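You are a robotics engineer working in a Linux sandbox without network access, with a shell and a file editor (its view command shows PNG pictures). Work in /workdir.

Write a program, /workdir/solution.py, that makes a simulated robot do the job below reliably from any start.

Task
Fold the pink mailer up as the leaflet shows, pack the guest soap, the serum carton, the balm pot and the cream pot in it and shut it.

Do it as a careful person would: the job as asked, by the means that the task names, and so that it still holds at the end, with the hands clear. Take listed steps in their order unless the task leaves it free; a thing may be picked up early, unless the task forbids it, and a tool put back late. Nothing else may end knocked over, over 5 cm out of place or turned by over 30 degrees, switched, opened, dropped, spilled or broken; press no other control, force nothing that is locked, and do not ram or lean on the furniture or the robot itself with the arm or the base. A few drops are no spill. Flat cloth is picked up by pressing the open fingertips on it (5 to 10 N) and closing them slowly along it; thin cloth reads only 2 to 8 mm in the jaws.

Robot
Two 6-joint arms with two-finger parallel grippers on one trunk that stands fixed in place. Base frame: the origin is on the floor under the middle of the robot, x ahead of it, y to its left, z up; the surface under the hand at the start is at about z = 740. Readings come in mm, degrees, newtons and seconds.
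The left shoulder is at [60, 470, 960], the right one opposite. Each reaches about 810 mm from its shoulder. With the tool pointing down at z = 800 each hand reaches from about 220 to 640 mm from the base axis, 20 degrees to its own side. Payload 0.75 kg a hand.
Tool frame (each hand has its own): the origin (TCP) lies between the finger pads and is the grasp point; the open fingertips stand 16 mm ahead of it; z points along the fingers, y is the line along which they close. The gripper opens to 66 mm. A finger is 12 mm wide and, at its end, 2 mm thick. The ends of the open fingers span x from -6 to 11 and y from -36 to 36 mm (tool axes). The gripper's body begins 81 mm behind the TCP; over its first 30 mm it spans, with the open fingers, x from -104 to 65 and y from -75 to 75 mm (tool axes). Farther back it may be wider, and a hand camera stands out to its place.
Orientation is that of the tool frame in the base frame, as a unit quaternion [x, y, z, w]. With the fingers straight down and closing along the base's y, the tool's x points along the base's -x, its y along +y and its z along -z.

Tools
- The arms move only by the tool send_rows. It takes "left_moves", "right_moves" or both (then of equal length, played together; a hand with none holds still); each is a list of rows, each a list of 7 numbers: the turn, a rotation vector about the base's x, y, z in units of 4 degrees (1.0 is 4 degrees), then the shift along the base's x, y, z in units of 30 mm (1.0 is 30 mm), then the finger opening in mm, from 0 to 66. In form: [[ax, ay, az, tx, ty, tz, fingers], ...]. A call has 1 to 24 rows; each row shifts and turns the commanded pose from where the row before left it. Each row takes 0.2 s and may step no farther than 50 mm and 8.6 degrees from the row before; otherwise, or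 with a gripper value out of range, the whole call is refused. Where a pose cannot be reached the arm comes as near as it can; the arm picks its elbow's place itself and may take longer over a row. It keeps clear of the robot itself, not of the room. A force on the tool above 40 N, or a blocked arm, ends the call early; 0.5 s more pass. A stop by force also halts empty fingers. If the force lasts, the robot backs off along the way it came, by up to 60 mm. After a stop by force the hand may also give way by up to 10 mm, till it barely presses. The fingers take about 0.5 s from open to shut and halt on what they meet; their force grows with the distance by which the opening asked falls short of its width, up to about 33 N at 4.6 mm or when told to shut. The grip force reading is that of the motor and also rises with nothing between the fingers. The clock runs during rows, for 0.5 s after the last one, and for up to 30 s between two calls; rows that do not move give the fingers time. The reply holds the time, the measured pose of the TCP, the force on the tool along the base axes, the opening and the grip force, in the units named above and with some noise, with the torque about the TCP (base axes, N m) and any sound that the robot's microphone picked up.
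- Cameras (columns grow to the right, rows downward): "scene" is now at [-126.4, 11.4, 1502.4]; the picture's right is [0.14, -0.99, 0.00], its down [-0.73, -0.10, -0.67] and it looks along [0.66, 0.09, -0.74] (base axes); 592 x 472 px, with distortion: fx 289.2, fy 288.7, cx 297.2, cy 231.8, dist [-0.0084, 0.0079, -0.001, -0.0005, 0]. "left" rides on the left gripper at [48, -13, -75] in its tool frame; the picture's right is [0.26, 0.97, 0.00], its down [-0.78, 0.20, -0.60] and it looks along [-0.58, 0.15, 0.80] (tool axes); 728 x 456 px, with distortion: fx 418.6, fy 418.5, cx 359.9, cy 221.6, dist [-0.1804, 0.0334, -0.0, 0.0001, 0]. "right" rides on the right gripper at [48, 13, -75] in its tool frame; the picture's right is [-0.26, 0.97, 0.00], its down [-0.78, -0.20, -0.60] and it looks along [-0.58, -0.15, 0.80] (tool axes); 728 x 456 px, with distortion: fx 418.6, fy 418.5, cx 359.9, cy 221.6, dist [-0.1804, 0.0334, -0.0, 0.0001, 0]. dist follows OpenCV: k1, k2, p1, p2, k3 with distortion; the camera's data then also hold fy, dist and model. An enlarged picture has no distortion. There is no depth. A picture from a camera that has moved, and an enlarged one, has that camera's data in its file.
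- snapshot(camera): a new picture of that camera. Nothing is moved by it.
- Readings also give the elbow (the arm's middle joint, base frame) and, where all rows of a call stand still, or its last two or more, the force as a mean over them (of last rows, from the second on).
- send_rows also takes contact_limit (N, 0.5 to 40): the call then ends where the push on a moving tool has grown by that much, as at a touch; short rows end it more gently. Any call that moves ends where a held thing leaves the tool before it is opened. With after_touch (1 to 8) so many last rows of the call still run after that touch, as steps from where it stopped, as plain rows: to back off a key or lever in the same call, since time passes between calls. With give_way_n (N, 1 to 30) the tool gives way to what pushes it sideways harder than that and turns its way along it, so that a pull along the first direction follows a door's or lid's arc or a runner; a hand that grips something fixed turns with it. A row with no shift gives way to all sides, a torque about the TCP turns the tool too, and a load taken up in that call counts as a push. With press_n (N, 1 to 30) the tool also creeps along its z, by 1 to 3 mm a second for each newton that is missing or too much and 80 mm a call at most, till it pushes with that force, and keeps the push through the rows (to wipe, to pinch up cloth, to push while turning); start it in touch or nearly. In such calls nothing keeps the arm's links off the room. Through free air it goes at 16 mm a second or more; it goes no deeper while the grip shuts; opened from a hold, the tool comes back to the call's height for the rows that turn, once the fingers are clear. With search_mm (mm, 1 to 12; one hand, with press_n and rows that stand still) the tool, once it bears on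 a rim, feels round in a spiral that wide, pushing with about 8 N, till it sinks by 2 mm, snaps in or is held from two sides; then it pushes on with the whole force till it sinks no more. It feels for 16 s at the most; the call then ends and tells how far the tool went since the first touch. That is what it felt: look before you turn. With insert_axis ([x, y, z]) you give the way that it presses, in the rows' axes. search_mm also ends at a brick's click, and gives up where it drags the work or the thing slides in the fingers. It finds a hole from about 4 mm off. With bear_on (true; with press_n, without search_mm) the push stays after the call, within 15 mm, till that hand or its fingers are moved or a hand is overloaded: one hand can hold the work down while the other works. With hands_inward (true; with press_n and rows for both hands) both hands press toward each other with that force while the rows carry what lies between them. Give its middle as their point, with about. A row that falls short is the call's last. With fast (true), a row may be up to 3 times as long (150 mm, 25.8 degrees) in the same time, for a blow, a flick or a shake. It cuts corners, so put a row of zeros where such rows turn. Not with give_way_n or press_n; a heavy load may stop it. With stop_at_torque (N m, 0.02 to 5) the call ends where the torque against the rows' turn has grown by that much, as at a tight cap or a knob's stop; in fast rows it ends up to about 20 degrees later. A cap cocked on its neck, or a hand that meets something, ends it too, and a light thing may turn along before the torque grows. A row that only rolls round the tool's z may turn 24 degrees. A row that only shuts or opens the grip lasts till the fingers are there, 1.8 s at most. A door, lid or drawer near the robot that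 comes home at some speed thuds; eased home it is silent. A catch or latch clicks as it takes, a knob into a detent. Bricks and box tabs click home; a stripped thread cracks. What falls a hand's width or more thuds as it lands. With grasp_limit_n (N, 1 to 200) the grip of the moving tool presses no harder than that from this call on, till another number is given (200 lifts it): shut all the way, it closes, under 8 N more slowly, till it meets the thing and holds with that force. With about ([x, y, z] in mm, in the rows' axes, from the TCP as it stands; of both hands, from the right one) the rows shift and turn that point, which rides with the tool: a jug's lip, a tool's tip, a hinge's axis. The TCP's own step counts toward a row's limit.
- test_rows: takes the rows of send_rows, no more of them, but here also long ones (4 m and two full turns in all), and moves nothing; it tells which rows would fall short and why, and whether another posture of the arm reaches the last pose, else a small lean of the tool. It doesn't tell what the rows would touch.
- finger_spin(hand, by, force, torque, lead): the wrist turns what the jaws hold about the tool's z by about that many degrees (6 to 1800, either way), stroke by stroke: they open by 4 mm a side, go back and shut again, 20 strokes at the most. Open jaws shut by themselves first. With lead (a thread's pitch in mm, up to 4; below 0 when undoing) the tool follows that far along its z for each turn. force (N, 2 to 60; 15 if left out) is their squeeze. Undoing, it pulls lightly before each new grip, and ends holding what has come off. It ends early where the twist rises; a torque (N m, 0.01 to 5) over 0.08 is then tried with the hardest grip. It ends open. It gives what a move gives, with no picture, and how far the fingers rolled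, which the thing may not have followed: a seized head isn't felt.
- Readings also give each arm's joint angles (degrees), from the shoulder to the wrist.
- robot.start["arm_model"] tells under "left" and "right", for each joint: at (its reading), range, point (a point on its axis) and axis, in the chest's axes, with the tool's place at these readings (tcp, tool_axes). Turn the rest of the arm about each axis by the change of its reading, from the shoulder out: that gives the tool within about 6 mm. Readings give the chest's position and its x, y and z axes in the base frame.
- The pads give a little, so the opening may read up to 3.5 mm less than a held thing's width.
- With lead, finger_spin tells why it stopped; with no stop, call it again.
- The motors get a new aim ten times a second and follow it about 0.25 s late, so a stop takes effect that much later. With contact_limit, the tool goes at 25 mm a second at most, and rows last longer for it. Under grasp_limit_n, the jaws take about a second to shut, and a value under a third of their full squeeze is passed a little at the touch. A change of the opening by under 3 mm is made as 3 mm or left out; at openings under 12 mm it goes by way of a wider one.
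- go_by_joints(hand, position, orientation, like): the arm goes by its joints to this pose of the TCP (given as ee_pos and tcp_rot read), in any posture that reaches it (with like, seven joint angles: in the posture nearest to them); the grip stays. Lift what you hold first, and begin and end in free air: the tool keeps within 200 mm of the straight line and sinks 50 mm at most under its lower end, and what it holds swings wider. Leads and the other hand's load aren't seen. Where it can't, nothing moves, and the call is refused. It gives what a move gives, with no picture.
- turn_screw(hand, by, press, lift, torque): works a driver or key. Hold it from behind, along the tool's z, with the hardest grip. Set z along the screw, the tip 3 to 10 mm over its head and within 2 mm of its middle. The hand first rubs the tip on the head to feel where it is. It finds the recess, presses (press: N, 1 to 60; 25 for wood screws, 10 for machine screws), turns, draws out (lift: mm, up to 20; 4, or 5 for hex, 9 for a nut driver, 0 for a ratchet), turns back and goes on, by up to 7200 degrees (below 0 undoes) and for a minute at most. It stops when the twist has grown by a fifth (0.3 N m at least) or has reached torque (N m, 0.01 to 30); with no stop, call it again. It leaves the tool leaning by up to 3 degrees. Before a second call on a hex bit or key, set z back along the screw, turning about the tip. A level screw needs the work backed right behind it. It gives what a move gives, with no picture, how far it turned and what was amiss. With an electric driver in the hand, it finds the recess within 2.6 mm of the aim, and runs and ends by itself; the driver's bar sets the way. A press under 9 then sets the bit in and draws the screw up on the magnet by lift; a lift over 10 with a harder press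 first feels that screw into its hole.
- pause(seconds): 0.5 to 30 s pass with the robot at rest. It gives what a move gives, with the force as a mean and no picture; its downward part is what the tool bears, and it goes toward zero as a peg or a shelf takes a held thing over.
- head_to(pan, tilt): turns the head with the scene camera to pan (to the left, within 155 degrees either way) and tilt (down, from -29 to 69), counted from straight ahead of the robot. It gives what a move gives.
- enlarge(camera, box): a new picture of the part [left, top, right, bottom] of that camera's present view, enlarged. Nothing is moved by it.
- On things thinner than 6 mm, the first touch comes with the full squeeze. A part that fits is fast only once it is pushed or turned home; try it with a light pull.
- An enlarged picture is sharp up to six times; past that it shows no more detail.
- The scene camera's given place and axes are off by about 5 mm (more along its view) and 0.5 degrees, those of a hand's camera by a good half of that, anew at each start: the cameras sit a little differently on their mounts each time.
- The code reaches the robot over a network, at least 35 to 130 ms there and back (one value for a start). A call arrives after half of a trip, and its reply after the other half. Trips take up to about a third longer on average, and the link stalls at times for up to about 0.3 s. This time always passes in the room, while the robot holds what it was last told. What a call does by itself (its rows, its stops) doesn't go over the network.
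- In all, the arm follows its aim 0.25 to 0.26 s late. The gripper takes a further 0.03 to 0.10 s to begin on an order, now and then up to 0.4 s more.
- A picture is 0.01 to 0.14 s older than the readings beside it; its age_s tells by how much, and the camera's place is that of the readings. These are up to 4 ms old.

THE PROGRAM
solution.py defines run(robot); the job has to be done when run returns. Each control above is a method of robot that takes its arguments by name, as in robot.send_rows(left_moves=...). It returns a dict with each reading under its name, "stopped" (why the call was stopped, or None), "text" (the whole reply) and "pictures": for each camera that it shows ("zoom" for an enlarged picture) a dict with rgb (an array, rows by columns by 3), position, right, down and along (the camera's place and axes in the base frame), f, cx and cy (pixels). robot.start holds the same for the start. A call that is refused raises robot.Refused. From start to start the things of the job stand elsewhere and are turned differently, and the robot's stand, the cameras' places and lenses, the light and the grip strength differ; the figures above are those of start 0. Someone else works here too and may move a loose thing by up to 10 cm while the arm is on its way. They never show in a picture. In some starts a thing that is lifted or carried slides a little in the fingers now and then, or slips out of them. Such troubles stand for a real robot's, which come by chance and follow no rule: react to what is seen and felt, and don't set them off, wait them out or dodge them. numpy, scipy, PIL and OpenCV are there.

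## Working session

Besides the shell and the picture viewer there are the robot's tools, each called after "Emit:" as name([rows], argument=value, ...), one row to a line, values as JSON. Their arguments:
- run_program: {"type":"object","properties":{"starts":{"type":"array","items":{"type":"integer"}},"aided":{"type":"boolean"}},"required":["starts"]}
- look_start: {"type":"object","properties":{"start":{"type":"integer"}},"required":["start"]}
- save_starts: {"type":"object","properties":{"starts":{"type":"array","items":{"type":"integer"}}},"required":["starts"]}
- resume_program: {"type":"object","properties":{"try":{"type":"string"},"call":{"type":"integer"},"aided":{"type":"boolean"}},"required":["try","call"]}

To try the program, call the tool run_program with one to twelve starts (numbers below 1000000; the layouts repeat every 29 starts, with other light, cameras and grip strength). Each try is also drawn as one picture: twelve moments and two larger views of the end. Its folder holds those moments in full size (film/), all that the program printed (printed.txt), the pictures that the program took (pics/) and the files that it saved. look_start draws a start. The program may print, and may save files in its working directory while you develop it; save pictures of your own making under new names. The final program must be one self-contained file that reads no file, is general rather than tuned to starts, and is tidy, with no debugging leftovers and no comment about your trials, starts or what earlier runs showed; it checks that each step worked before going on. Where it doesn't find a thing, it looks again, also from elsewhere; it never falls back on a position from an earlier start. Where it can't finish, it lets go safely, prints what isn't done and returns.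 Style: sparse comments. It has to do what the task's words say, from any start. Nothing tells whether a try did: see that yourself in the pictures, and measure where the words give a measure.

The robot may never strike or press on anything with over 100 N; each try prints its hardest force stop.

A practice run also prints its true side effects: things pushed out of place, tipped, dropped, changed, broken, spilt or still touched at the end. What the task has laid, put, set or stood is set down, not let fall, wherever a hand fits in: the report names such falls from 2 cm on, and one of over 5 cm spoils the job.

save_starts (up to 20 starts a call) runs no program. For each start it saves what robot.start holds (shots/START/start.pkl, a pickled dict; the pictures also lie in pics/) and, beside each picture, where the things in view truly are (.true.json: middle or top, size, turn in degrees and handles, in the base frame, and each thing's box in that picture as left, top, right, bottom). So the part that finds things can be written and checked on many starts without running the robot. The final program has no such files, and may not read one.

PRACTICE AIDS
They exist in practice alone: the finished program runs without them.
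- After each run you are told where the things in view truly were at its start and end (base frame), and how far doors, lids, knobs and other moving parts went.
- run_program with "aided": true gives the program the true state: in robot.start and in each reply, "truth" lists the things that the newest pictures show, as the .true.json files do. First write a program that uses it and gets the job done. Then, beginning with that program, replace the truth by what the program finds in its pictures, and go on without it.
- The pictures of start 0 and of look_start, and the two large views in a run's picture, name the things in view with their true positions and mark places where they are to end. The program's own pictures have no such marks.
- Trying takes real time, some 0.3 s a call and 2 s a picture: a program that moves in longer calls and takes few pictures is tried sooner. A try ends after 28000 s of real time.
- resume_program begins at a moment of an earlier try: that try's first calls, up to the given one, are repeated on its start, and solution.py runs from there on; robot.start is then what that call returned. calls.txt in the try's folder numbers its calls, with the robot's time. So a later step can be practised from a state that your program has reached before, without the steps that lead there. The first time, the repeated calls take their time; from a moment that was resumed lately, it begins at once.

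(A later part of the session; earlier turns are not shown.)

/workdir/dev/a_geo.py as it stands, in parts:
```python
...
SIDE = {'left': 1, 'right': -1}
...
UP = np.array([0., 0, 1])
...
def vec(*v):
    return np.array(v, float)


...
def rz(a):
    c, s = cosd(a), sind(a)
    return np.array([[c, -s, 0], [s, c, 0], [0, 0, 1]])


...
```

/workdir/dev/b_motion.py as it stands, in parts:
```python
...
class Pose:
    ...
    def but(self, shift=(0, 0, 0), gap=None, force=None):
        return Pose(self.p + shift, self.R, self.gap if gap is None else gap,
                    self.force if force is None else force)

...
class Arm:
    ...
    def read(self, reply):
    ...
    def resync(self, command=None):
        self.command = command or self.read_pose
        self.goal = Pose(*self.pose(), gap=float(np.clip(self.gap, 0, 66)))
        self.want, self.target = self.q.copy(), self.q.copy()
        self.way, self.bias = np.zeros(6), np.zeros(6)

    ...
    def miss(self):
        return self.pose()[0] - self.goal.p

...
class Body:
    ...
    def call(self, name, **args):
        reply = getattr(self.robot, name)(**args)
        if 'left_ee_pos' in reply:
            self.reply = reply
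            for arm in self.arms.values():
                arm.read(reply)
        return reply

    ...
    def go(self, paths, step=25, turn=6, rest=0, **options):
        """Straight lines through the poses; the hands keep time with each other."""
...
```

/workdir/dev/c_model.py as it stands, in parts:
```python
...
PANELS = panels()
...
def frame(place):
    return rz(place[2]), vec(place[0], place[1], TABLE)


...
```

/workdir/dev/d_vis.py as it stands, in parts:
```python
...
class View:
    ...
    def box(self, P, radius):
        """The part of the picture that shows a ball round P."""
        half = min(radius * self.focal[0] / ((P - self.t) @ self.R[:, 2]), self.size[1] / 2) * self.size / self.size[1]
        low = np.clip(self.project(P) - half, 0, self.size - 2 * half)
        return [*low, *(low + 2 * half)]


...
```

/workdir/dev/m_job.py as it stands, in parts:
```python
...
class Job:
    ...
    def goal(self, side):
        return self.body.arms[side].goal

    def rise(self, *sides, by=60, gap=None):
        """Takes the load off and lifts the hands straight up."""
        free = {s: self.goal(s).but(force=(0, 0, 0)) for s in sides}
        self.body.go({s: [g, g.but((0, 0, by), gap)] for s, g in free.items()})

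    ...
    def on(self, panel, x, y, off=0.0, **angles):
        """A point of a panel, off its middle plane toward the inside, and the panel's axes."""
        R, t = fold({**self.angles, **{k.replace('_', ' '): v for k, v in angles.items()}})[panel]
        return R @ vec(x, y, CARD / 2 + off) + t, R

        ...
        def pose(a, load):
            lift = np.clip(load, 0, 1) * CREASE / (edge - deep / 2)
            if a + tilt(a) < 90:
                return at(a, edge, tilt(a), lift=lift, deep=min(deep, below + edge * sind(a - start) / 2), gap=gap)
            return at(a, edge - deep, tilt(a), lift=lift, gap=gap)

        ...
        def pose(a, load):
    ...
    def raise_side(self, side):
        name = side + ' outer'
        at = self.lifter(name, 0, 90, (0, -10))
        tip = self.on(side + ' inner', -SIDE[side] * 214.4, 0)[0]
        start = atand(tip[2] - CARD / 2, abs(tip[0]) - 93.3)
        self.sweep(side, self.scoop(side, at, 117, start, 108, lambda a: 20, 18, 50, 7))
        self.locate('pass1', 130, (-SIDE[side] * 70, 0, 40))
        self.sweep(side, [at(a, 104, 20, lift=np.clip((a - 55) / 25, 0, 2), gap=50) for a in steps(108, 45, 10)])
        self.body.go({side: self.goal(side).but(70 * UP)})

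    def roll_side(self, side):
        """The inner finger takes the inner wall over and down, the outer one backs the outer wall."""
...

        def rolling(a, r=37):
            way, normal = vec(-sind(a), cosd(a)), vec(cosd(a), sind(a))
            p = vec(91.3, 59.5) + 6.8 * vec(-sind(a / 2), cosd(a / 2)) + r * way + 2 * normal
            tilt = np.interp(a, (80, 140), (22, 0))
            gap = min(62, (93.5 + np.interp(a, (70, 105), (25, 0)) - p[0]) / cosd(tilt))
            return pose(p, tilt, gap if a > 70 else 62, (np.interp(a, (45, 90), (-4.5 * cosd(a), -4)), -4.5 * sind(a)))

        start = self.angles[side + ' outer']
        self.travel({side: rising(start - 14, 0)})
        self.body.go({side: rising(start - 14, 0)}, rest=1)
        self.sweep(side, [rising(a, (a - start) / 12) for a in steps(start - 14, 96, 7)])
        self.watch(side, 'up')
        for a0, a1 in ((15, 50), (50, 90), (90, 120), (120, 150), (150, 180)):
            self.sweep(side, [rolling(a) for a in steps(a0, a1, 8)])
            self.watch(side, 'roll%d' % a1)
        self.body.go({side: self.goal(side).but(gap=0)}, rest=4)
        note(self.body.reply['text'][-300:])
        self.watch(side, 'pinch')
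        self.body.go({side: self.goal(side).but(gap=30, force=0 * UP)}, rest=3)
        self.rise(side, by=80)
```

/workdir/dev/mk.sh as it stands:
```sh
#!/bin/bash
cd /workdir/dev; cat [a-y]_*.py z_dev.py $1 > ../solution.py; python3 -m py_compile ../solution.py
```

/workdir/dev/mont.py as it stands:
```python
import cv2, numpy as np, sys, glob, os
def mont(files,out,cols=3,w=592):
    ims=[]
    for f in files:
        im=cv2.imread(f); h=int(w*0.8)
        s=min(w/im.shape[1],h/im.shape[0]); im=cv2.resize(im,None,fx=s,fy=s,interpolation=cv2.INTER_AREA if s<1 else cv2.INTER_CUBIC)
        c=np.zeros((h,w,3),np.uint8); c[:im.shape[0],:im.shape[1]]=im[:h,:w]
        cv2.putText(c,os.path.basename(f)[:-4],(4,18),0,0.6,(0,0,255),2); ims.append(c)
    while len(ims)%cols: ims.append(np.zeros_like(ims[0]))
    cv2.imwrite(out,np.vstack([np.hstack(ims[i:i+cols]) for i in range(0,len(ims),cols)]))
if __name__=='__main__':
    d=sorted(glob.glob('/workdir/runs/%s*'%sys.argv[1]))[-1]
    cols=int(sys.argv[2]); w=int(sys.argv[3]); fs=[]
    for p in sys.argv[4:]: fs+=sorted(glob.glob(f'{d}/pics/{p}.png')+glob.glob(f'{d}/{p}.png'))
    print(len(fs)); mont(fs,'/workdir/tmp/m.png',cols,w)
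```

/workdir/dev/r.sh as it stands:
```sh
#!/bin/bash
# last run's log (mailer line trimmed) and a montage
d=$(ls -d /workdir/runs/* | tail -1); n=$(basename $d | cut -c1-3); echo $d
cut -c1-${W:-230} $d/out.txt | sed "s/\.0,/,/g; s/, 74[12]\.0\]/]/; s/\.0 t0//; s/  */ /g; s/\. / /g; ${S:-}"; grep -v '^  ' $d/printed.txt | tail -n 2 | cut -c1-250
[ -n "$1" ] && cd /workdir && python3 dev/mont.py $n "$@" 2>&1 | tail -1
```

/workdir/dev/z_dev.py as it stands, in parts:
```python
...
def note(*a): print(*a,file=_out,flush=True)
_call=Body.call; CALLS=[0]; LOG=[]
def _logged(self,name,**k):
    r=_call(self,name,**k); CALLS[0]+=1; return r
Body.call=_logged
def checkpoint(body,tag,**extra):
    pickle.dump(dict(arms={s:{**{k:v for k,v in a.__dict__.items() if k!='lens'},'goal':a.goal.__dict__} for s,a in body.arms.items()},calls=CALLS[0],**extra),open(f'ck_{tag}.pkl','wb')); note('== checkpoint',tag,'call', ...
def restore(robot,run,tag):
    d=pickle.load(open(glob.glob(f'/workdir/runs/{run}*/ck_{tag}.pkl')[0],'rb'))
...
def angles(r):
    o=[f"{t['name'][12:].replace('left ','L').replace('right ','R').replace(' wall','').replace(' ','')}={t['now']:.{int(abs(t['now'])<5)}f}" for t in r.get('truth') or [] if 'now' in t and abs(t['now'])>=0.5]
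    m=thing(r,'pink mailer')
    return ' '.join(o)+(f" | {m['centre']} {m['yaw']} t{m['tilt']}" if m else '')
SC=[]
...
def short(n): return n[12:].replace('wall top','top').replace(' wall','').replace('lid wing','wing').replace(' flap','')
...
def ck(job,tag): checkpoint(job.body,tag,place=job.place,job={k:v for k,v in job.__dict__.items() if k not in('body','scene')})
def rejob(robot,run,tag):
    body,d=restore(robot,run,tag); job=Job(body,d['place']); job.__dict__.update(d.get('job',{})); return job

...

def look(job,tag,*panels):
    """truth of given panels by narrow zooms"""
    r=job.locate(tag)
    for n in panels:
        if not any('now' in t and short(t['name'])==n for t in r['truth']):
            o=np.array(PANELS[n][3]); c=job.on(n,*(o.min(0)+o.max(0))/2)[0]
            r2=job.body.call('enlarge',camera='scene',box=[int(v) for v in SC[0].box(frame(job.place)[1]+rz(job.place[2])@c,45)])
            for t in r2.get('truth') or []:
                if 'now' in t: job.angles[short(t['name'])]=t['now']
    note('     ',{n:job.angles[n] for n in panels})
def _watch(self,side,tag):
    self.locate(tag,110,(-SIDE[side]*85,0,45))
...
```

Emit:
resume_program(try="046_start24", call=246, aided=true)

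```text
start 24: the program ran to its end; ended at 441 s after 22 calls; force stops 0; side effects: gift box is still touched; picture: runs/048_start24/film.png
truly, at the start (base frame, mm): pink mailer middle [257.0, -28.0, 741.0], turned -62.0 degrees; guest soap middle [352.0, 307.0, 758.0], turned 2.0 degrees; pink mailer inside top [261.0, -26.0, 743.0], turned -62.0 degrees; serum carton middle [441.0, 403.0, 759.0], turned -7.0 degrees; balm pot middle [445.0, 307.0, 757.0], turned 8.0 degrees; cream pot middle [351.0, 403.0, 759.0], turned -14.0 degrees; pink mailer back wall middle [333.0, 13.0, 741.0], turned to -0.0 degrees (shut 90.0, open 0.0); pink mailer left back ear middle [277.0, 113.0, 741.0], turned to 0.0 degrees (shut 90.0, open 0.0); pink mailer left outer wall middle [199.0, 80.0, 741.0], turned to -0.0 degrees (shut 90.0, open 0.0); pink mailer lid middle [406.0, 53.0, 741.0], turned to -0.0 degrees (shut 90.0, open 0.0); pink mailer front wall middle [183.0, -69.0, 741.0], turned to 0.0 degrees (shut 90.0, open 0.0); pink mailer left lid wing middle [358.0, 144.0, 741.0], turned to 0.0 degrees (shut 90.0, open 0.0); pink mailer right back ear middle [386.0, -89.0, 741.0], turned to 0.0 degrees (shut 90.0, open 0.0); pink mailer right outer wall middle [316.0, -136.0, 741.0], turned to -0.0 degrees (shut 90.0, open 0.0); pink mailer right lid wing middle [456.0, -38.0, 741.0], turned to 0.0 degrees (shut 90.0, open 0.0); pink mailer right wall top middle [331.0, -164.0, 741.0], turned to 0.0 degrees (shut 90.0, open 0.0)
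truly, at the end (base frame, mm): pink mailer middle [356.0, -140.0, 741.0], turned -90.0 degrees; guest soap middle [352.0, 307.0, 758.0], turned 2.0 degrees; pink mailer inside top [360.0, -140.0, 743.0], turned -90.0 degrees; serum carton middle [441.0, 403.0, 759.0], turned -7.0 degrees; balm pot middle [445.0, 307.0, 757.0], turned 8.0 degrees; cream pot middle [351.0, 403.0, 759.0], turned -14.0 degrees; pink mailer right front ear middle [323.0, -234.0, 770.0], turned to 80.1 degrees (shut 90.0, open 0.0); pink mailer right back ear middle [389.0, -232.0, 770.0], turned to 85.2 degrees (shut 90.0, open 0.0); pink mailer right outer wall middle [356.0, -263.0, 742.0], turned to 0.1 degrees (shut 90.0, open 0.0); pink mailer front wall middle [299.0, -140.0, 770.0], turned to 87.9 degrees (shut 90.0, open 0.0); pink mailer back wall middle [414.0, -140.0, 771.0], turned to 87.0 degrees (shut 90.0, open 0.0); pink mailer left lid wing middle [418.0, -37.0, 855.0], turned to 0.3 degrees (shut 90.0, open 0.0); pink mailer right lid wing middle [417.0, -244.0, 855.0], turned to 1.3 degrees (shut 90.0, open 0.0); pink mailer lid middle [417.0, -140.0, 854.0], turned to 1.3 degrees (shut 90.0, open 0.0); pink mailer right inner wall middle [355.0, -327.0, 742.0], turned to -0.0 degrees (shut 90.0, open 0.0); pink mailer left front ear middle [324.0, -48.0, 770.0], turned to 84.9 degrees (shut 90.0, open 0.0)
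truly, parts that move: pink mailer back wall turns from 90 (shut) to 0 (open) degrees: -0 at the start, -0 to 87.3 on the way, 87 at the end; pink mailer left back ear turns from 90 (shut) to 0 (open) degrees: 0 at the start, 0 to 81.5 on the way, 81.5 at the end; pink mailer left outer wall turns from 90 (shut) to 0 (open) degrees: -0 at the start, -0 to 9.5 on the way, 0.2 at the end; pink mailer lid turns from 90 (shut) to 0 (open) degrees: -0 at the start, -0 to 1.3 on the way, 1.3 at the end; pink mailer front wall turns from 90 (shut) to 0 (open) degrees: 0 at the start, 0 to 87.9 on the way, 87.9 at the end; pink mailer left lid wing turns from 90 (shut) to 0 (open) degrees: 0 at the start, 0 to 0.3 on the way, 0.3 at the end; pink mailer right back ear turns from 90 (shut) to 0 (open) degrees: 0 at the start, 0 to 85.4 on the way, 85.2 at the end; pink mailer right outer wall turns from 90 (shut) to 0 (open) degrees: -0 at the start, -0 to 0.1 on the way, 0.1 at the end
```

```bash
cd /workdir && S='s/[LR]\(front\|back\)ear=8[0-9] //g; s/Rlidwing=1.. //; s/Rwalltop=0.6 //; s/lid=1.4 //; /tau/d' dev/r.sh 5 300 'v/*'
```

```text
/workdir/runs/048_start24
252 hooked Louter=0.8 front=88 back=87 | [357, -139] -90 l: miss[ 1.9 -0 0.7] F[-14 -0 -1.] g64 r: miss[ 2.9 -0.3 -0 ] F[ 8 2 13.] g0
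254 carried Linner=29 Lwalltop=13 Louter=10 front=88 back=87 | [357, -140] -90 l: miss[ 2 -1.7 -3.3] F[ 0 3 -1.] g62 r: miss[ 3 -0.6 -0.2] F[ 9 1 15.] g0
256 flicked front=88 back=87 Linner=12 Lwalltop=0.7 | [356, -140] -90 l: miss[0.1 1.6 0.6] F[ 2 2 -0.] g62 r: miss[ 2.7 -0.8 -0.2] F[-2 3 19.] g0
 {'left outer': 9.5, 'left top': 0.7, 'left inner': 11.5}
== checkpoint flicked call 257
262 pass1 front=88 lid=1.3 back=87 tuckflap=1.1 | [356, -140] -90 l: miss[ 3.6 -6.5 1.7] F[-4 -2 0.] g50 r: miss[ 2.7 -0.8 -0.3] F[ 6 -1 20.] g0
265 raised front=88 back=87 lid=1.3 | [356, -140] -90 l: miss[-1.5 1.3 0.1] F[ 0 -0 -1.] g50 r: miss[ 2.9 -0.9 -0.3] F[-5 3 22.] g0
 {'left outer': 9.5, 'left top': 0.7, 'left inner': 11.5}
== checkpoint raised call 268
5
```

```bash
cd /workdir/dev && python3 - <<'E'
s=open('z_dev.py').read()
a=s.index("def look(job")
b=s.index("def _watch")
s=s[:a]+'''def look(job,tag,*panels,radius=190,at=(0,20,40)):
    """truth of given panels by narrow zooms; ? marks a stale angle"""
    r=job.locate(tag,radius,at); seen={short(t['name']) for t in r['truth'] if 'now' in t}
    for n in panels:
        if n not in seen:
            o=np.array(PANELS[n][3]); c=job.on(n,*(o.min(0)+o.max(0))/2)[0]
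            r2=job.body.call('enlarge',camera='scene',box=[int(v) for v in SC[0].box(frame(job.place)[1]+rz(job.place[2])@c,45)])
            for t in r2.get('truth') or []:
                if 'now' in t: job.angles[short(t['name'])]=t['now']; seen.add(short(t['name']))
    if any(n not in seen for n in panels):
        for s in SIDE:
            if job.body.arms[s].pose()[0][2]<980:
                for t in job.body.call('snapshot',camera=s).get('truth') or []:
                    if 'now' in t: job.angles[short(t['name'])]=t['now']; seen.add(short(t['name']))
    note('     ',*[f"{n}={job.angles[n]}{'' if n in seen else '?'}" for n in panels])
def _watch(self,side,tag):
    look(self,tag,side+' outer',side+' top',side+' inner',radius=110,at=(-SIDE[side]*85,0,45))
Job.watch=_watch
'''
open('z_dev.py','w').write(s)
s=open('m_job.py').read()
s=s.replace("self.locate('pass1', 130, (-SIDE[side] * 70, 0, 40))","self.watch(side, 'pass1')")
open('m_job.py','w').write(s)
E
cat > e16.py <<'E'
DRY={'raised':{'left outer':48}}
def run(robot):
    job=rejob(robot,'048','flicked'); body=job.body; L=job.locate; A=job.angles; S=('left outer','left top','left inner')
    A['left outer']=0
    job.raise_side('left'); look(job,'raised',*S); ck(job,'raised')
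    if not 30<A['left outer']<70: return
    job.roll_side('left'); look(job,'rolled',*S); ck(job,'rolled')
E
./mk.sh e16.py
```

```text
(no output)
```

Emit:
resume_program(try="048_start24", call=257, aided=true)

```text
start 24: the program ran to its end; ended at 442 s after 12 calls; force stops 0; side effects: gift box is still touched; picture: runs/049_start24/film.png
truly, at the start (base frame, mm): pink mailer middle [257.0, -28.0, 741.0], turned -62.0 degrees; guest soap middle [352.0, 307.0, 758.0], turned 2.0 degrees; pink mailer inside top [261.0, -26.0, 743.0], turned -62.0 degrees; serum carton middle [441.0, 403.0, 759.0], turned -7.0 degrees; balm pot middle [445.0, 307.0, 757.0], turned 8.0 degrees; cream pot middle [351.0, 403.0, 759.0], turned -14.0 degrees; pink mailer back wall middle [333.0, 13.0, 741.0], turned to -0.0 degrees (shut 90.0, open 0.0); pink mailer left back ear middle [277.0, 113.0, 741.0], turned to 0.0 degrees (shut 90.0, open 0.0); pink mailer left outer wall middle [199.0, 80.0, 741.0], turned to -0.0 degrees (shut 90.0, open 0.0); pink mailer lid middle [406.0, 53.0, 741.0], turned to -0.0 degrees (shut 90.0, open 0.0); pink mailer front wall middle [183.0, -69.0, 741.0], turned to 0.0 degrees (shut 90.0, open 0.0); pink mailer left lid wing middle [358.0, 144.0, 741.0], turned to 0.0 degrees (shut 90.0, open 0.0); pink mailer right back ear middle [386.0, -89.0, 741.0], turned to 0.0 degrees (shut 90.0, open 0.0); pink mailer right outer wall middle [316.0, -136.0, 741.0], turned to -0.0 degrees (shut 90.0, open 0.0); pink mailer right lid wing middle [456.0, -38.0, 741.0], turned to 0.0 degrees (shut 90.0, open 0.0); pink mailer right wall top middle [331.0, -164.0, 741.0], turned to 0.0 degrees (shut 90.0, open 0.0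)
truly, at the end (base frame, mm): pink mailer middle [356.0, -141.0, 741.0], turned -90.0 degrees; guest soap middle [352.0, 307.0, 758.0], turned 2.0 degrees; pink mailer inside top [360.0, -141.0, 743.0], turned -90.0 degrees; serum carton middle [441.0, 403.0, 759.0], turned -7.0 degrees; balm pot middle [445.0, 307.0, 757.0], turned 8.0 degrees; cream pot middle [351.0, 403.0, 759.0], turned -14.0 degrees; pink mailer right front ear middle [322.0, -234.0, 770.0], turned to 80.1 degrees (shut 90.0, open 0.0); pink mailer right back ear middle [390.0, -233.0, 772.0], turned to 85.2 degrees (shut 90.0, open 0.0); pink mailer right outer wall middle [355.0, -263.0, 742.0], turned to 0.1 degrees (shut 90.0, open 0.0); pink mailer front wall middle [298.0, -140.0, 770.0], turned to 86.9 degrees (shut 90.0, open 0.0); pink mailer back wall middle [416.0, -141.0, 771.0], turned to 84.2 degrees (shut 90.0, open 0.0); pink mailer left inner wall middle [358.0, 13.0, 812.0], turned to 13.2 degrees (shut 90.0, open 0.0); pink mailer left lid wing middle [424.0, -38.0, 855.0], turned to 0.3 degrees (shut 90.0, open 0.0); pink mailer left wall top middle [358.0, -3.0, 785.0], turned to 2.9 degrees (shut 90.0, open 0.0); pink mailer right lid wing middle [422.0, -244.0, 855.0], turned to 1.3 degrees (shut 90.0, open 0.0); pink mailer lid middle [423.0, -141.0, 854.0], turned to 1.2 degrees (shut 90.0, open 0.0)
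truly, parts that move: pink mailer back wall turns from 90 (shut) to 0 (open) degrees: -0 at the start, -0 to 87.3 on the way, 84.2 at the end; pink mailer left back ear turns from 90 (shut) to 0 (open) degrees: 0 at the start, 0 to 81.6 on the way, 81.6 at the end; pink mailer left outer wall turns from 90 (shut) to 0 (open) degrees: -0 at the start, -0 to 90.4 on the way, 44.2 at the end; pink mailer lid turns from 90 (shut) to 0 (open) degrees: -0 at the start, -0 to 1.3 on the way, 1.2 at the end; pink mailer front wall turns from 90 (shut) to 0 (open) degrees: 0 at the start, 0 to 87.9 on the way, 86.9 at the end; pink mailer left lid wing turns from 90 (shut) to 0 (open) degrees: 0 at the start, 0 to 0.3 on the way, 0.3 at the end; pink mailer right back ear turns from 90 (shut) to 0 (open) degrees: 0 at the start, 0 to 85.4 on the way, 85.2 at the end; pink mailer right outer wall turns from 90 (shut) to 0 (open) degrees: -0 at the start, -0 to 0.1 on the way, 0.1 at the end
```

```bash
cd /workdir && S='s/R\(front\|back\)ear=8[0-9] //g; s/Rlidwing=1.. //; s/Rwalltop=0.6 //; s/lid=1.. //; /tau/d' dev/r.sh 5 330 'v/*'
```

```text
/workdir/runs/049_start24
263 pass1 Linner=28 Lwalltop=14 front=87 back=84 Louter=90 | [356, -141] -90 l: miss[-0.6 -1.3 0.1] F[-6 -2 -0.] g50 r: miss[ 2.8 -0.7 -0.1] F[ 5 -2 23.] g0
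 left outer=90.4 left top=14.3 left inner=28.5
266 raised front=87 back=84 Linner=13 Lwalltop=2.9 | [356, -141] -90 l: miss[-1.6 2.1 -0.2] F[-2 0 -2.] g50 r: miss[ 2.8 -0.7 -0 ] F[-2 2 21.] g0
 left outer=90.4? left top=2.9 left inner=13.2
== checkpoint raised call 269
2
```

View /workdir/tmp/m.png

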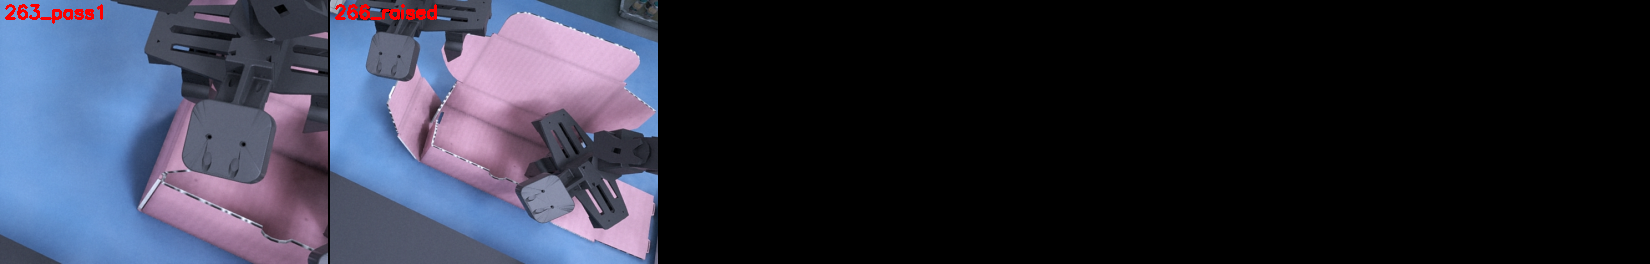

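```bash
cd /workdir/dev && sed -i "s/start = self.angles\[side + ' outer'\]$/start = self.angles[side + ' outer'] + 6/; s/steps(start - 14, 96, 7)/steps(start - 14, 104, 7)/; s/((15, 50), (50, 90)/((30, 60), (60, 90)/" m_job.py && cat > e16.py <<'E'
def run(robot):
    job=rejob(robot,'049','raised'); body=job.body; L=job.locate; A=job.angles; S=('left outer','left top','left inner')
    A['left outer']=44
    job.roll_side('left'); look(job,'rolled',*S); ck(job,'rolled')
E
./mk.sh e16.py
```

```text
(no output)
```

Emit:
resume_program(try="049_start24", call=269, aided=true)

```text
start 24: the program crashed; ended at 456 s after 14 calls; force stops 0; side effects: gift box is still touched; gift box left side is still touched; gift box left inner is still touched; picture: runs/050_start24/film.png
truly, at the start (base frame, mm): pink mailer middle [257.0, -28.0, 741.0], turned -62.0 degrees; guest soap middle [352.0, 307.0, 758.0], turned 2.0 degrees; pink mailer inside top [261.0, -26.0, 743.0], turned -62.0 degrees; serum carton middle [441.0, 403.0, 759.0], turned -7.0 degrees; balm pot middle [445.0, 307.0, 757.0], turned 8.0 degrees; cream pot middle [351.0, 403.0, 759.0], turned -14.0 degrees; pink mailer back wall middle [333.0, 13.0, 741.0], turned to -0.0 degrees (shut 90.0, open 0.0); pink mailer left back ear middle [277.0, 113.0, 741.0], turned to 0.0 degrees (shut 90.0, open 0.0); pink mailer left outer wall middle [199.0, 80.0, 741.0], turned to -0.0 degrees (shut 90.0, open 0.0); pink mailer lid middle [406.0, 53.0, 741.0], turned to -0.0 degrees (shut 90.0, open 0.0); pink mailer front wall middle [183.0, -69.0, 741.0], turned to 0.0 degrees (shut 90.0, open 0.0); pink mailer left lid wing middle [358.0, 144.0, 741.0], turned to 0.0 degrees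 (shut 90.0, open 0.0); pink mailer right back ear middle [386.0, -89.0, 741.0], turned to 0.0 degrees (shut 90.0, open 0.0); pink mailer right outer wall middle [316.0, -136.0, 741.0], turned to -0.0 degrees (shut 90.0, open 0.0); pink mailer right lid wing middle [456.0, -38.0, 741.0], turned to 0.0 degrees (shut 90.0, open 0.0); pink mailer right wall top middle [331.0, -164.0, 741.0], turned to 0.0 degrees (shut 90.0, open 0.0)
truly, at the end (base frame, mm): pink mailer middle [361.0, -144.0, 741.0], turned -93.0 degrees; guest soap middle [352.0, 307.0, 758.0], turned 2.0 degrees; pink mailer inside top [365.0, -144.0, 743.0], turned -93.0 degrees; serum carton middle [441.0, 403.0, 759.0], turned -7.0 degrees; balm pot middle [445.0, 307.0, 757.0], turned 8.0 degrees; cream pot middle [351.0, 403.0, 759.0], turned -14.0 degrees; pink mailer left wall top middle [366.0, -54.0, 801.0], turned to 66.3 degrees (shut 90.0, open 0.0); pink mailer left inner wall middle [366.0, -57.0, 774.0], turned to 113.6 degrees (shut 90.0, open 0.0); pink mailer left outer wall middle [367.0, -51.0, 771.0], turned to 90.3 degrees (shut 90.0, open 0.0); pink mailer left front ear middle [333.0, -52.0, 771.0], turned to 89.8 degrees (shut 90.0, open 0.0); pink mailer left back ear middle [402.0, -56.0, 772.0], turned to 89.9 degrees (shut 90.0, open 0.0); pink mailer right front ear middle [322.0, -236.0, 771.0], turned to 80.1 degrees (shut 90.0, open 0.0); pink mailer right back ear middle [392.0, -238.0, 772.0], turned to 85.2 degrees (shut 90.0, open 0.0); pink mailer right outer wall middle [354.0, -266.0, 742.0], turned to 0.1 degrees (shut 90.0, open 0.0); pink mailer front wall middle [303.0, -141.0, 770.0], turned to 85.6 degrees (shut 90.0, open 0.0); pink mailer back wall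 middle [422.0, -147.0, 770.0], turned to 82.4 degrees (shut 90.0, open 0.0)
truly, parts that move: pink mailer back wall turns from 90 (shut) to 0 (open) degrees: -0 at the start, -0 to 87 on the way, 82.4 at the end; pink mailer left back ear turns from 90 (shut) to 0 (open) degrees: 0 at the start, 0 to 101.2 on the way, 89.9 at the end; pink mailer left outer wall turns from 90 (shut) to 0 (open) degrees: -0 at the start, -0 to 91.6 on the way, 90.3 at the end; pink mailer lid turns from 90 (shut) to 0 (open) degrees: -0 at the start, -0 to 1.3 on the way, 1.2 at the end; pink mailer front wall turns from 90 (shut) to 0 (open) degrees: 0 at the start, 0 to 87.9 on the way, 85.6 at the end; pink mailer left lid wing turns from 90 (shut) to 0 (open) degrees: 0 at the start, 0 to 0.3 on the way, 0.3 at the end; pink mailer right back ear turns from 90 (shut) to 0 (open) degrees: 0 at the start, 0 to 85.2 on the way, 85.2 at the end; pink mailer right outer wall turns from 90 (shut) to 0 (open) degrees: -0 at the start, -0 to 0.1 on the way, 0.1 at the end
Traceback (most recent call last):
  File "solution.py", line 970, in run
    job.roll_side('left'); look(job,'rolled',*S); ck(job,'rolled')
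    ~~~~~~~~~~~~~^^^^^^^^
  File "solution.py", line 861, in roll_side
    self.sweep(side, [rolling(a) for a in steps(a0, a1, 8)])
    ~~~~~~~~~~^^^^^^^^^^^^^^^^^^^^^^^^^^^^^^^^^^^^^^^^^^^^^^
  File "solution.py", line 716, in sweep
    body.play({side: arc + arc[-1:], other: [self.brace(other, p.force) for p in arc]})
    ~~~~~~~~~^^^^^^^^^^^^^^^^^^^^^^^^^^^^^^^^^^^^^^^^^^^^^^^^^^^^^^^^^^^^^^^^^^^^^^^^^^
  File "solution.py", line 247, in play
    raise Failed(reply['stopped'] or [l for l in reply['text'].split('\n') if 'out of reach' in l][0])
<run_path>.Failed: stopped in row 5 (left hand): the held thing left the tool; the commanded pose is now the measured one
```

```bash
cd /workdir && S='s/R\(front\|back\)ear=8[0-9] //g; s/Rlidwing=1.. //; s/Rwalltop=0.6 //; s/lid=1.. //; /tau/d; s/r: miss.*//' dev/r.sh 4 400 'v/*'
```

```text
/workdir/runs/050_start24
274 up Lwalltop=17 Linner=30 Louter=90 Lfrontear=90 Lbackear=90 front=86 | [356, -141] -90 l: miss[-1.7 -0 -1.4] F[-6 -2 1.] g62 
 left outer=90.5 left top=17.4 left inner=30.4
276 roll60 Lwalltop=31 Linner=32 Louter=90 Lfrontear=90 Lbackear=90 front=86 | [356, -141] -90 l: miss[-2.2 -0.5 -3.7] F[-5 -1 2.] g62 
 left outer=90.5 left top=30.7 left inner=31.7
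278 roll90 Lwalltop=56 Linner=31 Louter=90 Lfrontear=90 Lbackear=90 front=86 back=83 | [356, -141] -90 l: miss[ 2.1 -4.2 -0.5] F[-4 -1 1.] g58 
 left outer=90.4 left top=56.4 left inner=30.6
280 roll120 Lwalltop=72 Linner=33 Louter=92 Lfrontear=118 Lbackear=101 front=86 back=82 | [356, -140] -90 l: miss[ 0.5 -3 5.5] F[-12 -5 8.] g42 
 left outer=91.6 left top=72.1 left inner=32.9
282 roll150 Lwalltop=46 Linner=79 Louter=91 Lfrontear=108 Lbackear=98 front=86 back=82 | [357, -141] -91 l: miss[ 2.3 -0.9 15.7] F[-8 -4 10.] g32 
 left outer=91.3 left top=45.5 left inner=78.8
Traceback (most recent call last):
<run_path>.Failed: stopped in row 5 (left hand): the held thing left the tool; the commanded pose is now the measured one
5
```

View /workdir/tmp/m.png

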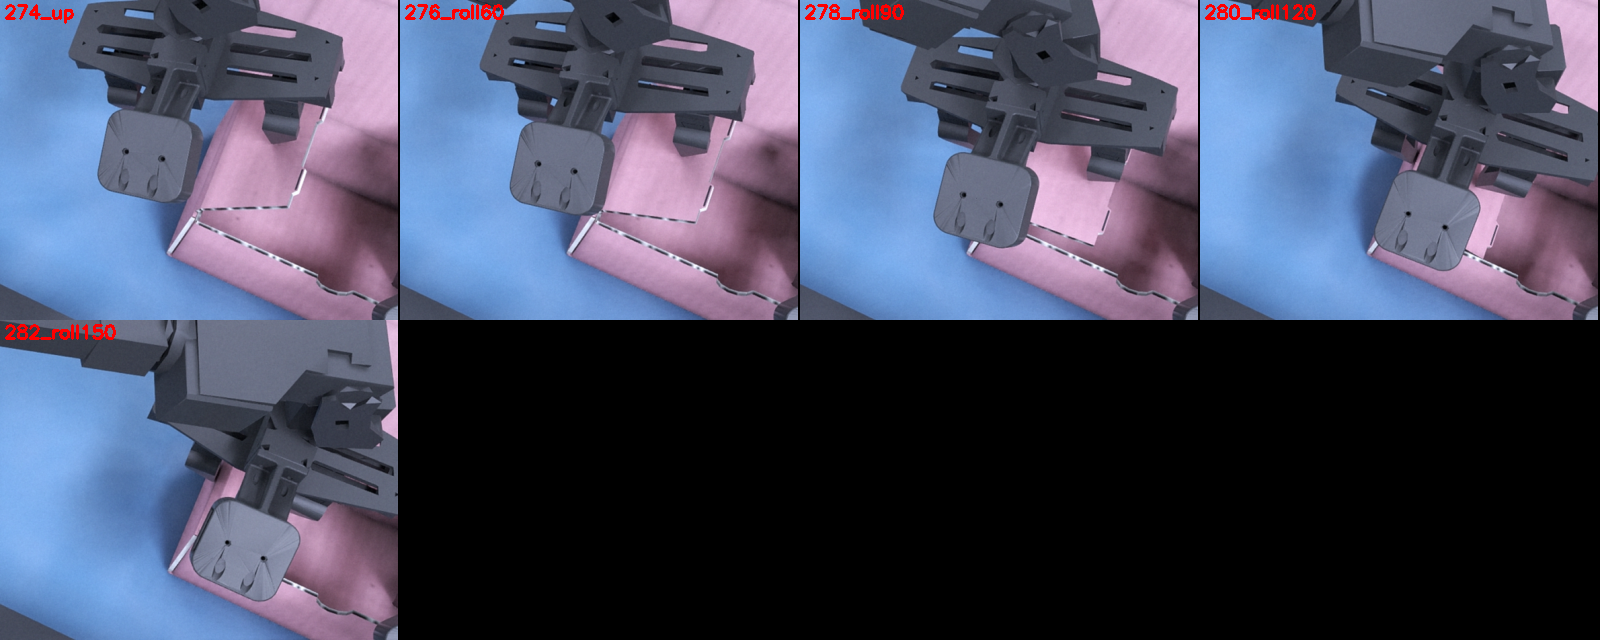

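```bash
cd /workdir && tail -n 4 runs/050_start24/calls.txt | cut -c1-300; cd dev; cat > e18.py <<'E'
def run(robot):
    job=rejob(robot,'049','raised'); body=job.body; A=job.angles; note(robot.start['text'][:200]); note([l for l in robot.start['text'].split('\n') if 'ound' in l or 'click' in l])
    a=body.arms['left']; a.read(robot.start); a.resync()
    CALLS[0]=283; job.place=vec(365,-144,-93)+job.delta
    job.watch('left','now'); p,R=a.pose(); M,O=frame(job.place); note(((p+16.5*R[:,2]-O)@M).round(1),a.gap,robot.start['left_grip_force'])
    r=body.call('send_rows',left_moves=[[0,0,0,0,0,0,35]]*4); note([l for l in r['text'].split('\n') if 'ound' in l or 'click' in l]); a.resync()
    job.watch('left','open')
    job.rise('left',by=90); body.go({'left':job.goal('left').but((0,100,0))}); job.watch('left','away')
E
./mk.sh e18.py
```

```text
280 452.4 s enlarge
281 454.1 s send_rows
282 454.1 s enlarge
283 456.3 s send_rows
```

Emit:
resume_program(try="050_start24", call=283, aided=true)

```text
start 24: the program ran to its end; ended at 462 s after 10 calls; force stops 0; side effects: gift box is still touched; picture: runs/051_start24/film.png
truly, at the start (base frame, mm): pink mailer middle [257.0, -28.0, 741.0], turned -62.0 degrees; guest soap middle [352.0, 307.0, 758.0], turned 2.0 degrees; pink mailer inside top [261.0, -26.0, 743.0], turned -62.0 degrees; serum carton middle [441.0, 403.0, 759.0], turned -7.0 degrees; balm pot middle [445.0, 307.0, 757.0], turned 8.0 degrees; cream pot middle [351.0, 403.0, 759.0], turned -14.0 degrees; pink mailer back wall middle [333.0, 13.0, 741.0], turned to -0.0 degrees (shut 90.0, open 0.0); pink mailer left back ear middle [277.0, 113.0, 741.0], turned to 0.0 degrees (shut 90.0, open 0.0); pink mailer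 left outer wall middle [199.0, 80.0, 741.0], turned to -0.0 degrees (shut 90.0, open 0.0); pink mailer lid middle [406.0, 53.0, 741.0], turned to -0.0 degrees (shut 90.0, open 0.0); pink mailer front wall middle [183.0, -69.0, 741.0], turned to 0.0 degrees (shut 90.0, open 0.0); pink mailer left lid wing middle [358.0, 144.0, 741.0], turned to 0.0 degrees (shut 90.0, open 0.0); pink mailer right back ear middle [386.0, -89.0, 741.0], turned to 0.0 degrees (shut 90.0, open 0.0); pink mailer right outer wall middle [316.0, -136.0, 741.0], turned to -0.0 degrees (shut 90.0, open 0.0); pink mailer right lid wing middle [456.0, -38.0, 741.0], turned to 0.0 degrees (shut 90.0, open 0.0); pink mailer right wall top middle [331.0, -164.0, 741.0], turned to 0.0 degrees (shut 90.0, open 0.0)
truly, at the end (base frame, mm): pink mailer middle [361.0, -144.0, 741.0], turned -93.0 degrees; guest soap middle [352.0, 307.0, 758.0], turned 2.0 degrees; pink mailer inside top [365.0, -144.0, 743.0], turned -93.0 degrees; serum carton middle [441.0, 403.0, 759.0], turned -7.0 degrees; balm pot middle [445.0, 307.0, 757.0], turned 8.0 degrees; cream pot middle [351.0, 403.0, 759.0], turned -14.0 degrees; pink mailer right front ear middle [322.0, -236.0, 771.0], turned to 80.1 degrees (shut 90.0, open 0.0); pink mailer right back ear middle [392.0, -238.0, 772.0], turned to 85.2 degrees (shut 90.0, open 0.0); pink mailer right outer wall middle [354.0, -266.0, 742.0], turned to 0.1 degrees (shut 90.0, open 0.0); pink mailer front wall middle [303.0, -141.0, 770.0], turned to 85.6 degrees (shut 90.0, open 0.0); pink mailer back wall middle [422.0, -147.0, 770.0], turned to 82.4 degrees (shut 90.0, open 0.0); pink mailer right wall top middle [353.0, -298.0, 742.0], turned to 0.6 degrees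 (shut 90.0, open 0.0); pink mailer left lid wing middle [438.0, -45.0, 854.0], turned to 0.3 degrees (shut 90.0, open 0.0); pink mailer left inner wall middle [368.0, -39.0, 809.0], turned to 59.6 degrees (shut 90.0, open 0.0); pink mailer left wall top middle [369.0, -15.0, 791.0], turned to 35.6 degrees (shut 90.0, open 0.0); pink mailer right lid wing middle [426.0, -251.0, 855.0], turned to 1.3 degrees (shut 90.0, open 0.0)
truly, parts that move: pink mailer back wall turns from 90 (shut) to 0 (open) degrees: -0 at the start, -0 to 84.2 on the way, 82.4 at the end; pink mailer left back ear turns from 90 (shut) to 0 (open) degrees: 0 at the start, 0 to 101.2 on the way, 88.8 at the end; pink mailer left outer wall turns from 90 (shut) to 0 (open) degrees: -0 at the start, -0 to 91.6 on the way, 86.7 at the end; pink mailer lid turns from 90 (shut) to 0 (open) degrees: -0 at the start, -0 to 1.2 on the way, 0.9 at the end; pink mailer front wall turns from 90 (shut) to 0 (open) degrees: 0 at the start, 0 to 86.9 on the way, 85.6 at the end; pink mailer left lid wing turns from 90 (shut) to 0 (open) degrees: 0 at the start, 0 to 0.3 on the way, 0.3 at the end; pink mailer right back ear turns from 90 (shut) to 0 (open) degrees: 0 at the start, 0 to 85.2 on the way, 85.2 at the end; pink mailer right outer wall turns from 90 (shut) to 0 (open) degrees: -0 at the start, -0 to 0.1 on the way, 0.1 at the end
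```

```bash
cd /workdir && S='s/R\(front\|back\)ear=8[0-9] //g; s/Rlidwing=1.. //; s/Rwalltop=0.6 //; s/lid=1.. //; /tau/d; s/r: miss.*//' dev/r.sh 3 500 'v/*'
```

```text
/workdir/runs/051_start24
time: 456.3
left_ee_pos: [359, -61.7, 801.1]
left_tcp_rot: [0.993, -0.027, 0.113, 0.032]
left_ft_force: [-0.6, -1.5, 5.4]
left_torque: [0.2, 0.06, -0.11]
left_finger_gap: 8.5
left_grip_force: 25.2
l
[]
285 now Lwalltop=66 Linner=114 Louter=90 Lfrontear=90 Lbackear=90 front=86 back=82 | [361, -144] -93 l: miss[0 0 0.] F[ 2 -1 5.] g8 
 left outer=90.3 left top=66.3 left inner=113.6
[-90.5 -0.9 41 ] 8.5 25.2
[]
287 open Lwalltop=53 Linner=89 Louter=87 Lfrontear=89 Lbackear=89 front=86 back=82 | [361, -144] -93 l: miss[0 0 0.] F[-2 -1 0.] g36 
 left outer=86.7 left top=52.9 left inner=89.1
290 away front=86 back=82 Linner=60 Lwalltop=36 lid=0.9 | [361, -144] -93 l: miss[ 4.2 4.3 13.9] F[ 3 2 -0.] g36 
 left outer=86.7? left top=35.6 left inner=59.6
3
```

View /workdir/tmp/m.png

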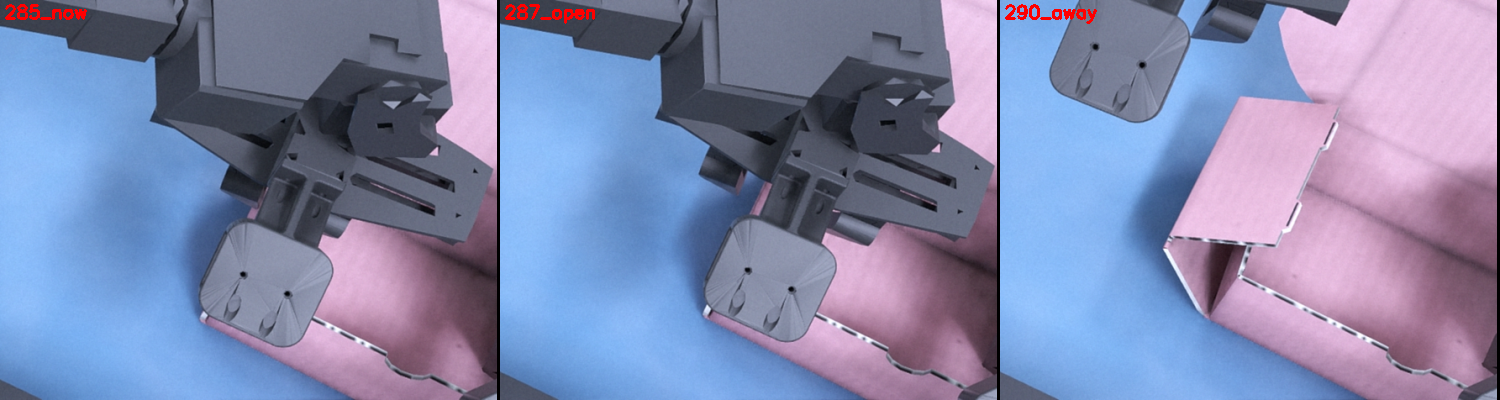

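```bash
cd /workdir
cd dev; python3 - <<'E'
s=open('z_dev.py').read()
s=s.replace("    r=_call(self,name,**k); CALLS[0]+=1; return r","""    r=_call(self,name,**k); CALLS[0]+=1
    for l in r.get('text','').split('\\n'):
        if 'ound' in l or 'click' in l or 'stopped' in l: note(CALLS[0],'>>',l[:170])
    return r""")
open('z_dev.py','w').write(s)
E
cat > e18.py <<'E'
def run(robot):
    job=rejob(robot,'049','raised'); body=job.body; A=job.angles
    a=body.arms['left']; a.read(robot.start); a.resync()
    CALLS[0]=283; job.place=vec(365,-144,-93)+job.delta
    g=a.goal.but(gap=0)
    for f in (8,14,20,26,31):
        try: body.go({'left':g.but(force=-f*UP)},rest=2)
        except Failed as e: note('failed',e)
        job.watch('left','f%d'%f); note(body.reply['left_grip_force'])
    body.go({'left':a.goal.but(force=0*UP,gap=35)},rest=3)
    job.watch('left','open')
E
./mk.sh e18.py
```

```text
(no output)
```

Emit:
resume_program(try="050_start24", call=283, aided=true)

```text
start 24: the program ran to its end; ended at 466 s after 13 calls; force stops 0; side effects: gift box is still touched; gift box left side is still touched; gift box left inner is still touched; picture: runs/052_start24/film.png
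truly, at the start (base frame, mm): pink mailer middle [257.0, -28.0, 741.0], turned -62.0 degrees; guest soap middle [352.0, 307.0, 758.0], turned 2.0 degrees; pink mailer inside top [261.0, -26.0, 743.0], turned -62.0 degrees; serum carton middle [441.0, 403.0, 759.0], turned -7.0 degrees; balm pot middle [445.0, 307.0, 757.0], turned 8.0 degrees; cream pot middle [351.0, 403.0, 759.0], turned -14.0 degrees; pink mailer back wall middle [333.0, 13.0, 741.0], turned to -0.0 degrees (shut 90.0, open 0.0); pink mailer left back ear middle [277.0, 113.0, 741.0], turned to 0.0 degrees (shut 90.0, open 0.0); pink mailer left outer wall middle [199.0, 80.0, 741.0], turned to -0.0 degrees (shut 90.0, open 0.0); pink mailer lid middle [406.0, 53.0, 741.0], turned to -0.0 degrees (shut 90.0, open 0.0); pink mailer front wall middle [183.0, -69.0, 741.0], turned to 0.0 degrees (shut 90.0, open 0.0); pink mailer left lid wing middle [358.0, 144.0, 741.0], turned to 0.0 degrees (shut 90.0, open 0.0); pink mailer right back ear middle [386.0, -89.0, 741.0], turned to 0.0 degrees (shut 90.0, open 0.0); pink mailer right outer wall middle [316.0, -136.0, 741.0], turned to -0.0 degrees (shut 90.0, open 0.0); pink mailer right lid wing middle [456.0, -38.0, 741.0], turned to 0.0 degrees (shut 90.0, open 0.0); pink mailer right wall top middle [331.0, -164.0, 741.0], turned to 0.0 degrees (shut 90.0, open 0.0)
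truly, at the end (base frame, mm): pink mailer middle [362.0, -143.0, 742.0], turned -93.0 degrees; guest soap middle [352.0, 307.0, 758.0], turned 2.0 degrees; pink mailer inside top [366.0, -143.0, 743.0], turned -93.0 degrees; serum carton middle [441.0, 403.0, 759.0], turned -7.0 degrees; cream pot middle [351.0, 403.0, 759.0], turned -14.0 degrees; pink mailer left wall top middle [366.0, -48.0, 803.0], turned to 37.3 degrees (shut 90.0, open 0.0); pink mailer left inner wall middle [365.0, -77.0, 798.0], turned to 70.8 degrees (shut 90.0, open 0.0); pink mailer left outer wall middle [366.0, -48.0, 771.0], turned to 85.9 degrees (shut 90.0, open 0.0); pink mailer right front ear middle [323.0, -236.0, 771.0], turned to 80.1 degrees (shut 90.0, open 0.0); pink mailer left front ear middle [332.0, -51.0, 771.0], turned to 88.9 degrees (shut 90.0, open 0.0); pink mailer left back ear middle [402.0, -55.0, 773.0], turned to 88.7 degrees (shut 90.0, open 0.0); pink mailer right back ear middle [393.0, -237.0, 772.0], turned to 85.2 degrees (shut 90.0, open 0.0); pink mailer right outer wall middle [355.0, -266.0, 742.0], turned to 0.1 degrees (shut 90.0, open 0.0); pink mailer front wall middle [303.0, -140.0, 770.0], turned to 85.6 degrees (shut 90.0, open 0.0); pink mailer back wall middle [422.0, -146.0, 771.0], turned to 82.3 degrees (shut 90.0, open 0.0); pink mailer right wall top middle [354.0, -298.0, 742.0], turned to 0.6 degrees (shut 90.0, open 0.0)
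truly, parts that move: pink mailer back wall turns from 90 (shut) to 0 (open) degrees: -0 at the start, -0 to 82.4 on the way, 82.3 at the end; pink mailer left back ear turns from 90 (shut) to 0 (open) degrees: 0 at the start, 0 to 89.9 on the way, 88.7 at the end; pink mailer left outer wall turns from 90 (shut) to 0 (open) degrees: -0 at the start, -0 to 90.3 on the way, 85.9 at the end; pink mailer lid turns from 90 (shut) to 0 (open) degrees: -0 at the start, -0 to 1 on the way, 1 at the end; pink mailer front wall turns from 90 (shut) to 0 (open) degrees: 0 at the start, 0 to 85.6 on the way, 85.6 at the end; pink mailer left lid wing turns from 90 (shut) to 0 (open) degrees: 0 at the start, 0 to 0 on the way, 0 at the end; pink mailer right back ear turns from 90 (shut) to 0 (open) degrees: 0 at the start, 0 to 85.2 on the way, 85.2 at the end; pink mailer right outer wall turns from 90 (shut) to 0 (open) degrees: -0 at the start, -0 to 0.1 on the way, 0.1 at the end
```

```bash
cd /workdir && S='s/R\(front\|back\)ear=8[0-9] //g; s/Rlidwing=1.. //; s/Rwalltop=0.6 //; s/lid=1.. //; /tau/d; s/r: miss.*//' dev/r.sh
```

```text
/workdir/runs/052_start24
286 f8 Lwalltop=67 Linner=113 Louter=90 Lfrontear=90 Lbackear=90 front=86 back=82 | [361, -144] -93 l: miss[-0.2 -0.1 -0 ] F[-0 1 4.] g8 
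 left outer=90.1 left top=66.6 left inner=113.3
32.8
288 f14 Lwalltop=66 Linner=113 Louter=90 Lfrontear=90 Lbackear=90 front=86 back=82 | [361, -144] -93 l: miss[-0.2 -0.2 -0 ] F[5 4 6.] g8 
 left outer=90.1 left top=66.5 left inner=113.4
33.2
290 f20 Lwalltop=66 Linner=114 Louter=90 Lfrontear=90 Lbackear=90 front=86 back=82 | [361, -144] -93 l: miss[-0.2 -0.5 -0.1] F[ 5 4 10.] g8 
 left outer=90.1 left top=66.1 left inner=113.7
32.9
292 f26 Lwalltop=66 Linner=114 Louter=90 Lfrontear=90 Lbackear=90 front=86 back=82 | [361, -143] -93 l: miss[-0.6 -1 -0.2] F[ 9 7 16.] g8 
 left outer=90.1 left top=65.9 left inner=113.9
32.8
294 f31 Lwalltop=66 Linner=114 Louter=90 Lfrontear=90 Lbackear=90 front=86 back=82 | [361, -143] -93 l: miss[-0.6 -1.1 -0.3] F[11 7 24.] g8 
 left outer=90.1 left top=65.9 left inner=113.9
32.9
296 open Lwalltop=37 Linner=71 Louter=86 Lfrontear=89 Lbackear=89 front=86 back=82 | [362, -143] -93 l: miss[ 7.1 1.7 17 ] F[ 0 0 -1.] g36 
 left outer=85.9 left top=37.3 left inner=70.8
```

```bash
cd /workdir
cd dev; cat > e18.py <<'E'
def run(robot):
    job=rejob(robot,'049','raised'); body=job.body; A=job.angles
    a=body.arms['left']; a.read(robot.start); a.resync()
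    CALLS[0]=283; job.place=vec(365,-144,-93)+job.delta; a.command=(a.command[0]+rz(-93)@vec(4.2,4.3,13.9),a.command[1])
    g=a.goal.but(gap=0)
    for lim,f in ((20,0),(20,18),(20,25),(20,31),(15,31),(10,28)):
        try: body.go({'left':g.but(force=-f*UP)},rest=2,grasp_limit_n=lim)
        except Failed as e: note('failed',e)
        job.watch('left','f%d'%f); note(lim,body.reply['left_grip_force'])
        if a.miss()[2]<-12: break
    body.go({'left':a.goal.but(force=0*UP,gap=35)},rest=3)
    job.watch('left','open')
E
./mk.sh e18.py
```

```text
(no output)
```

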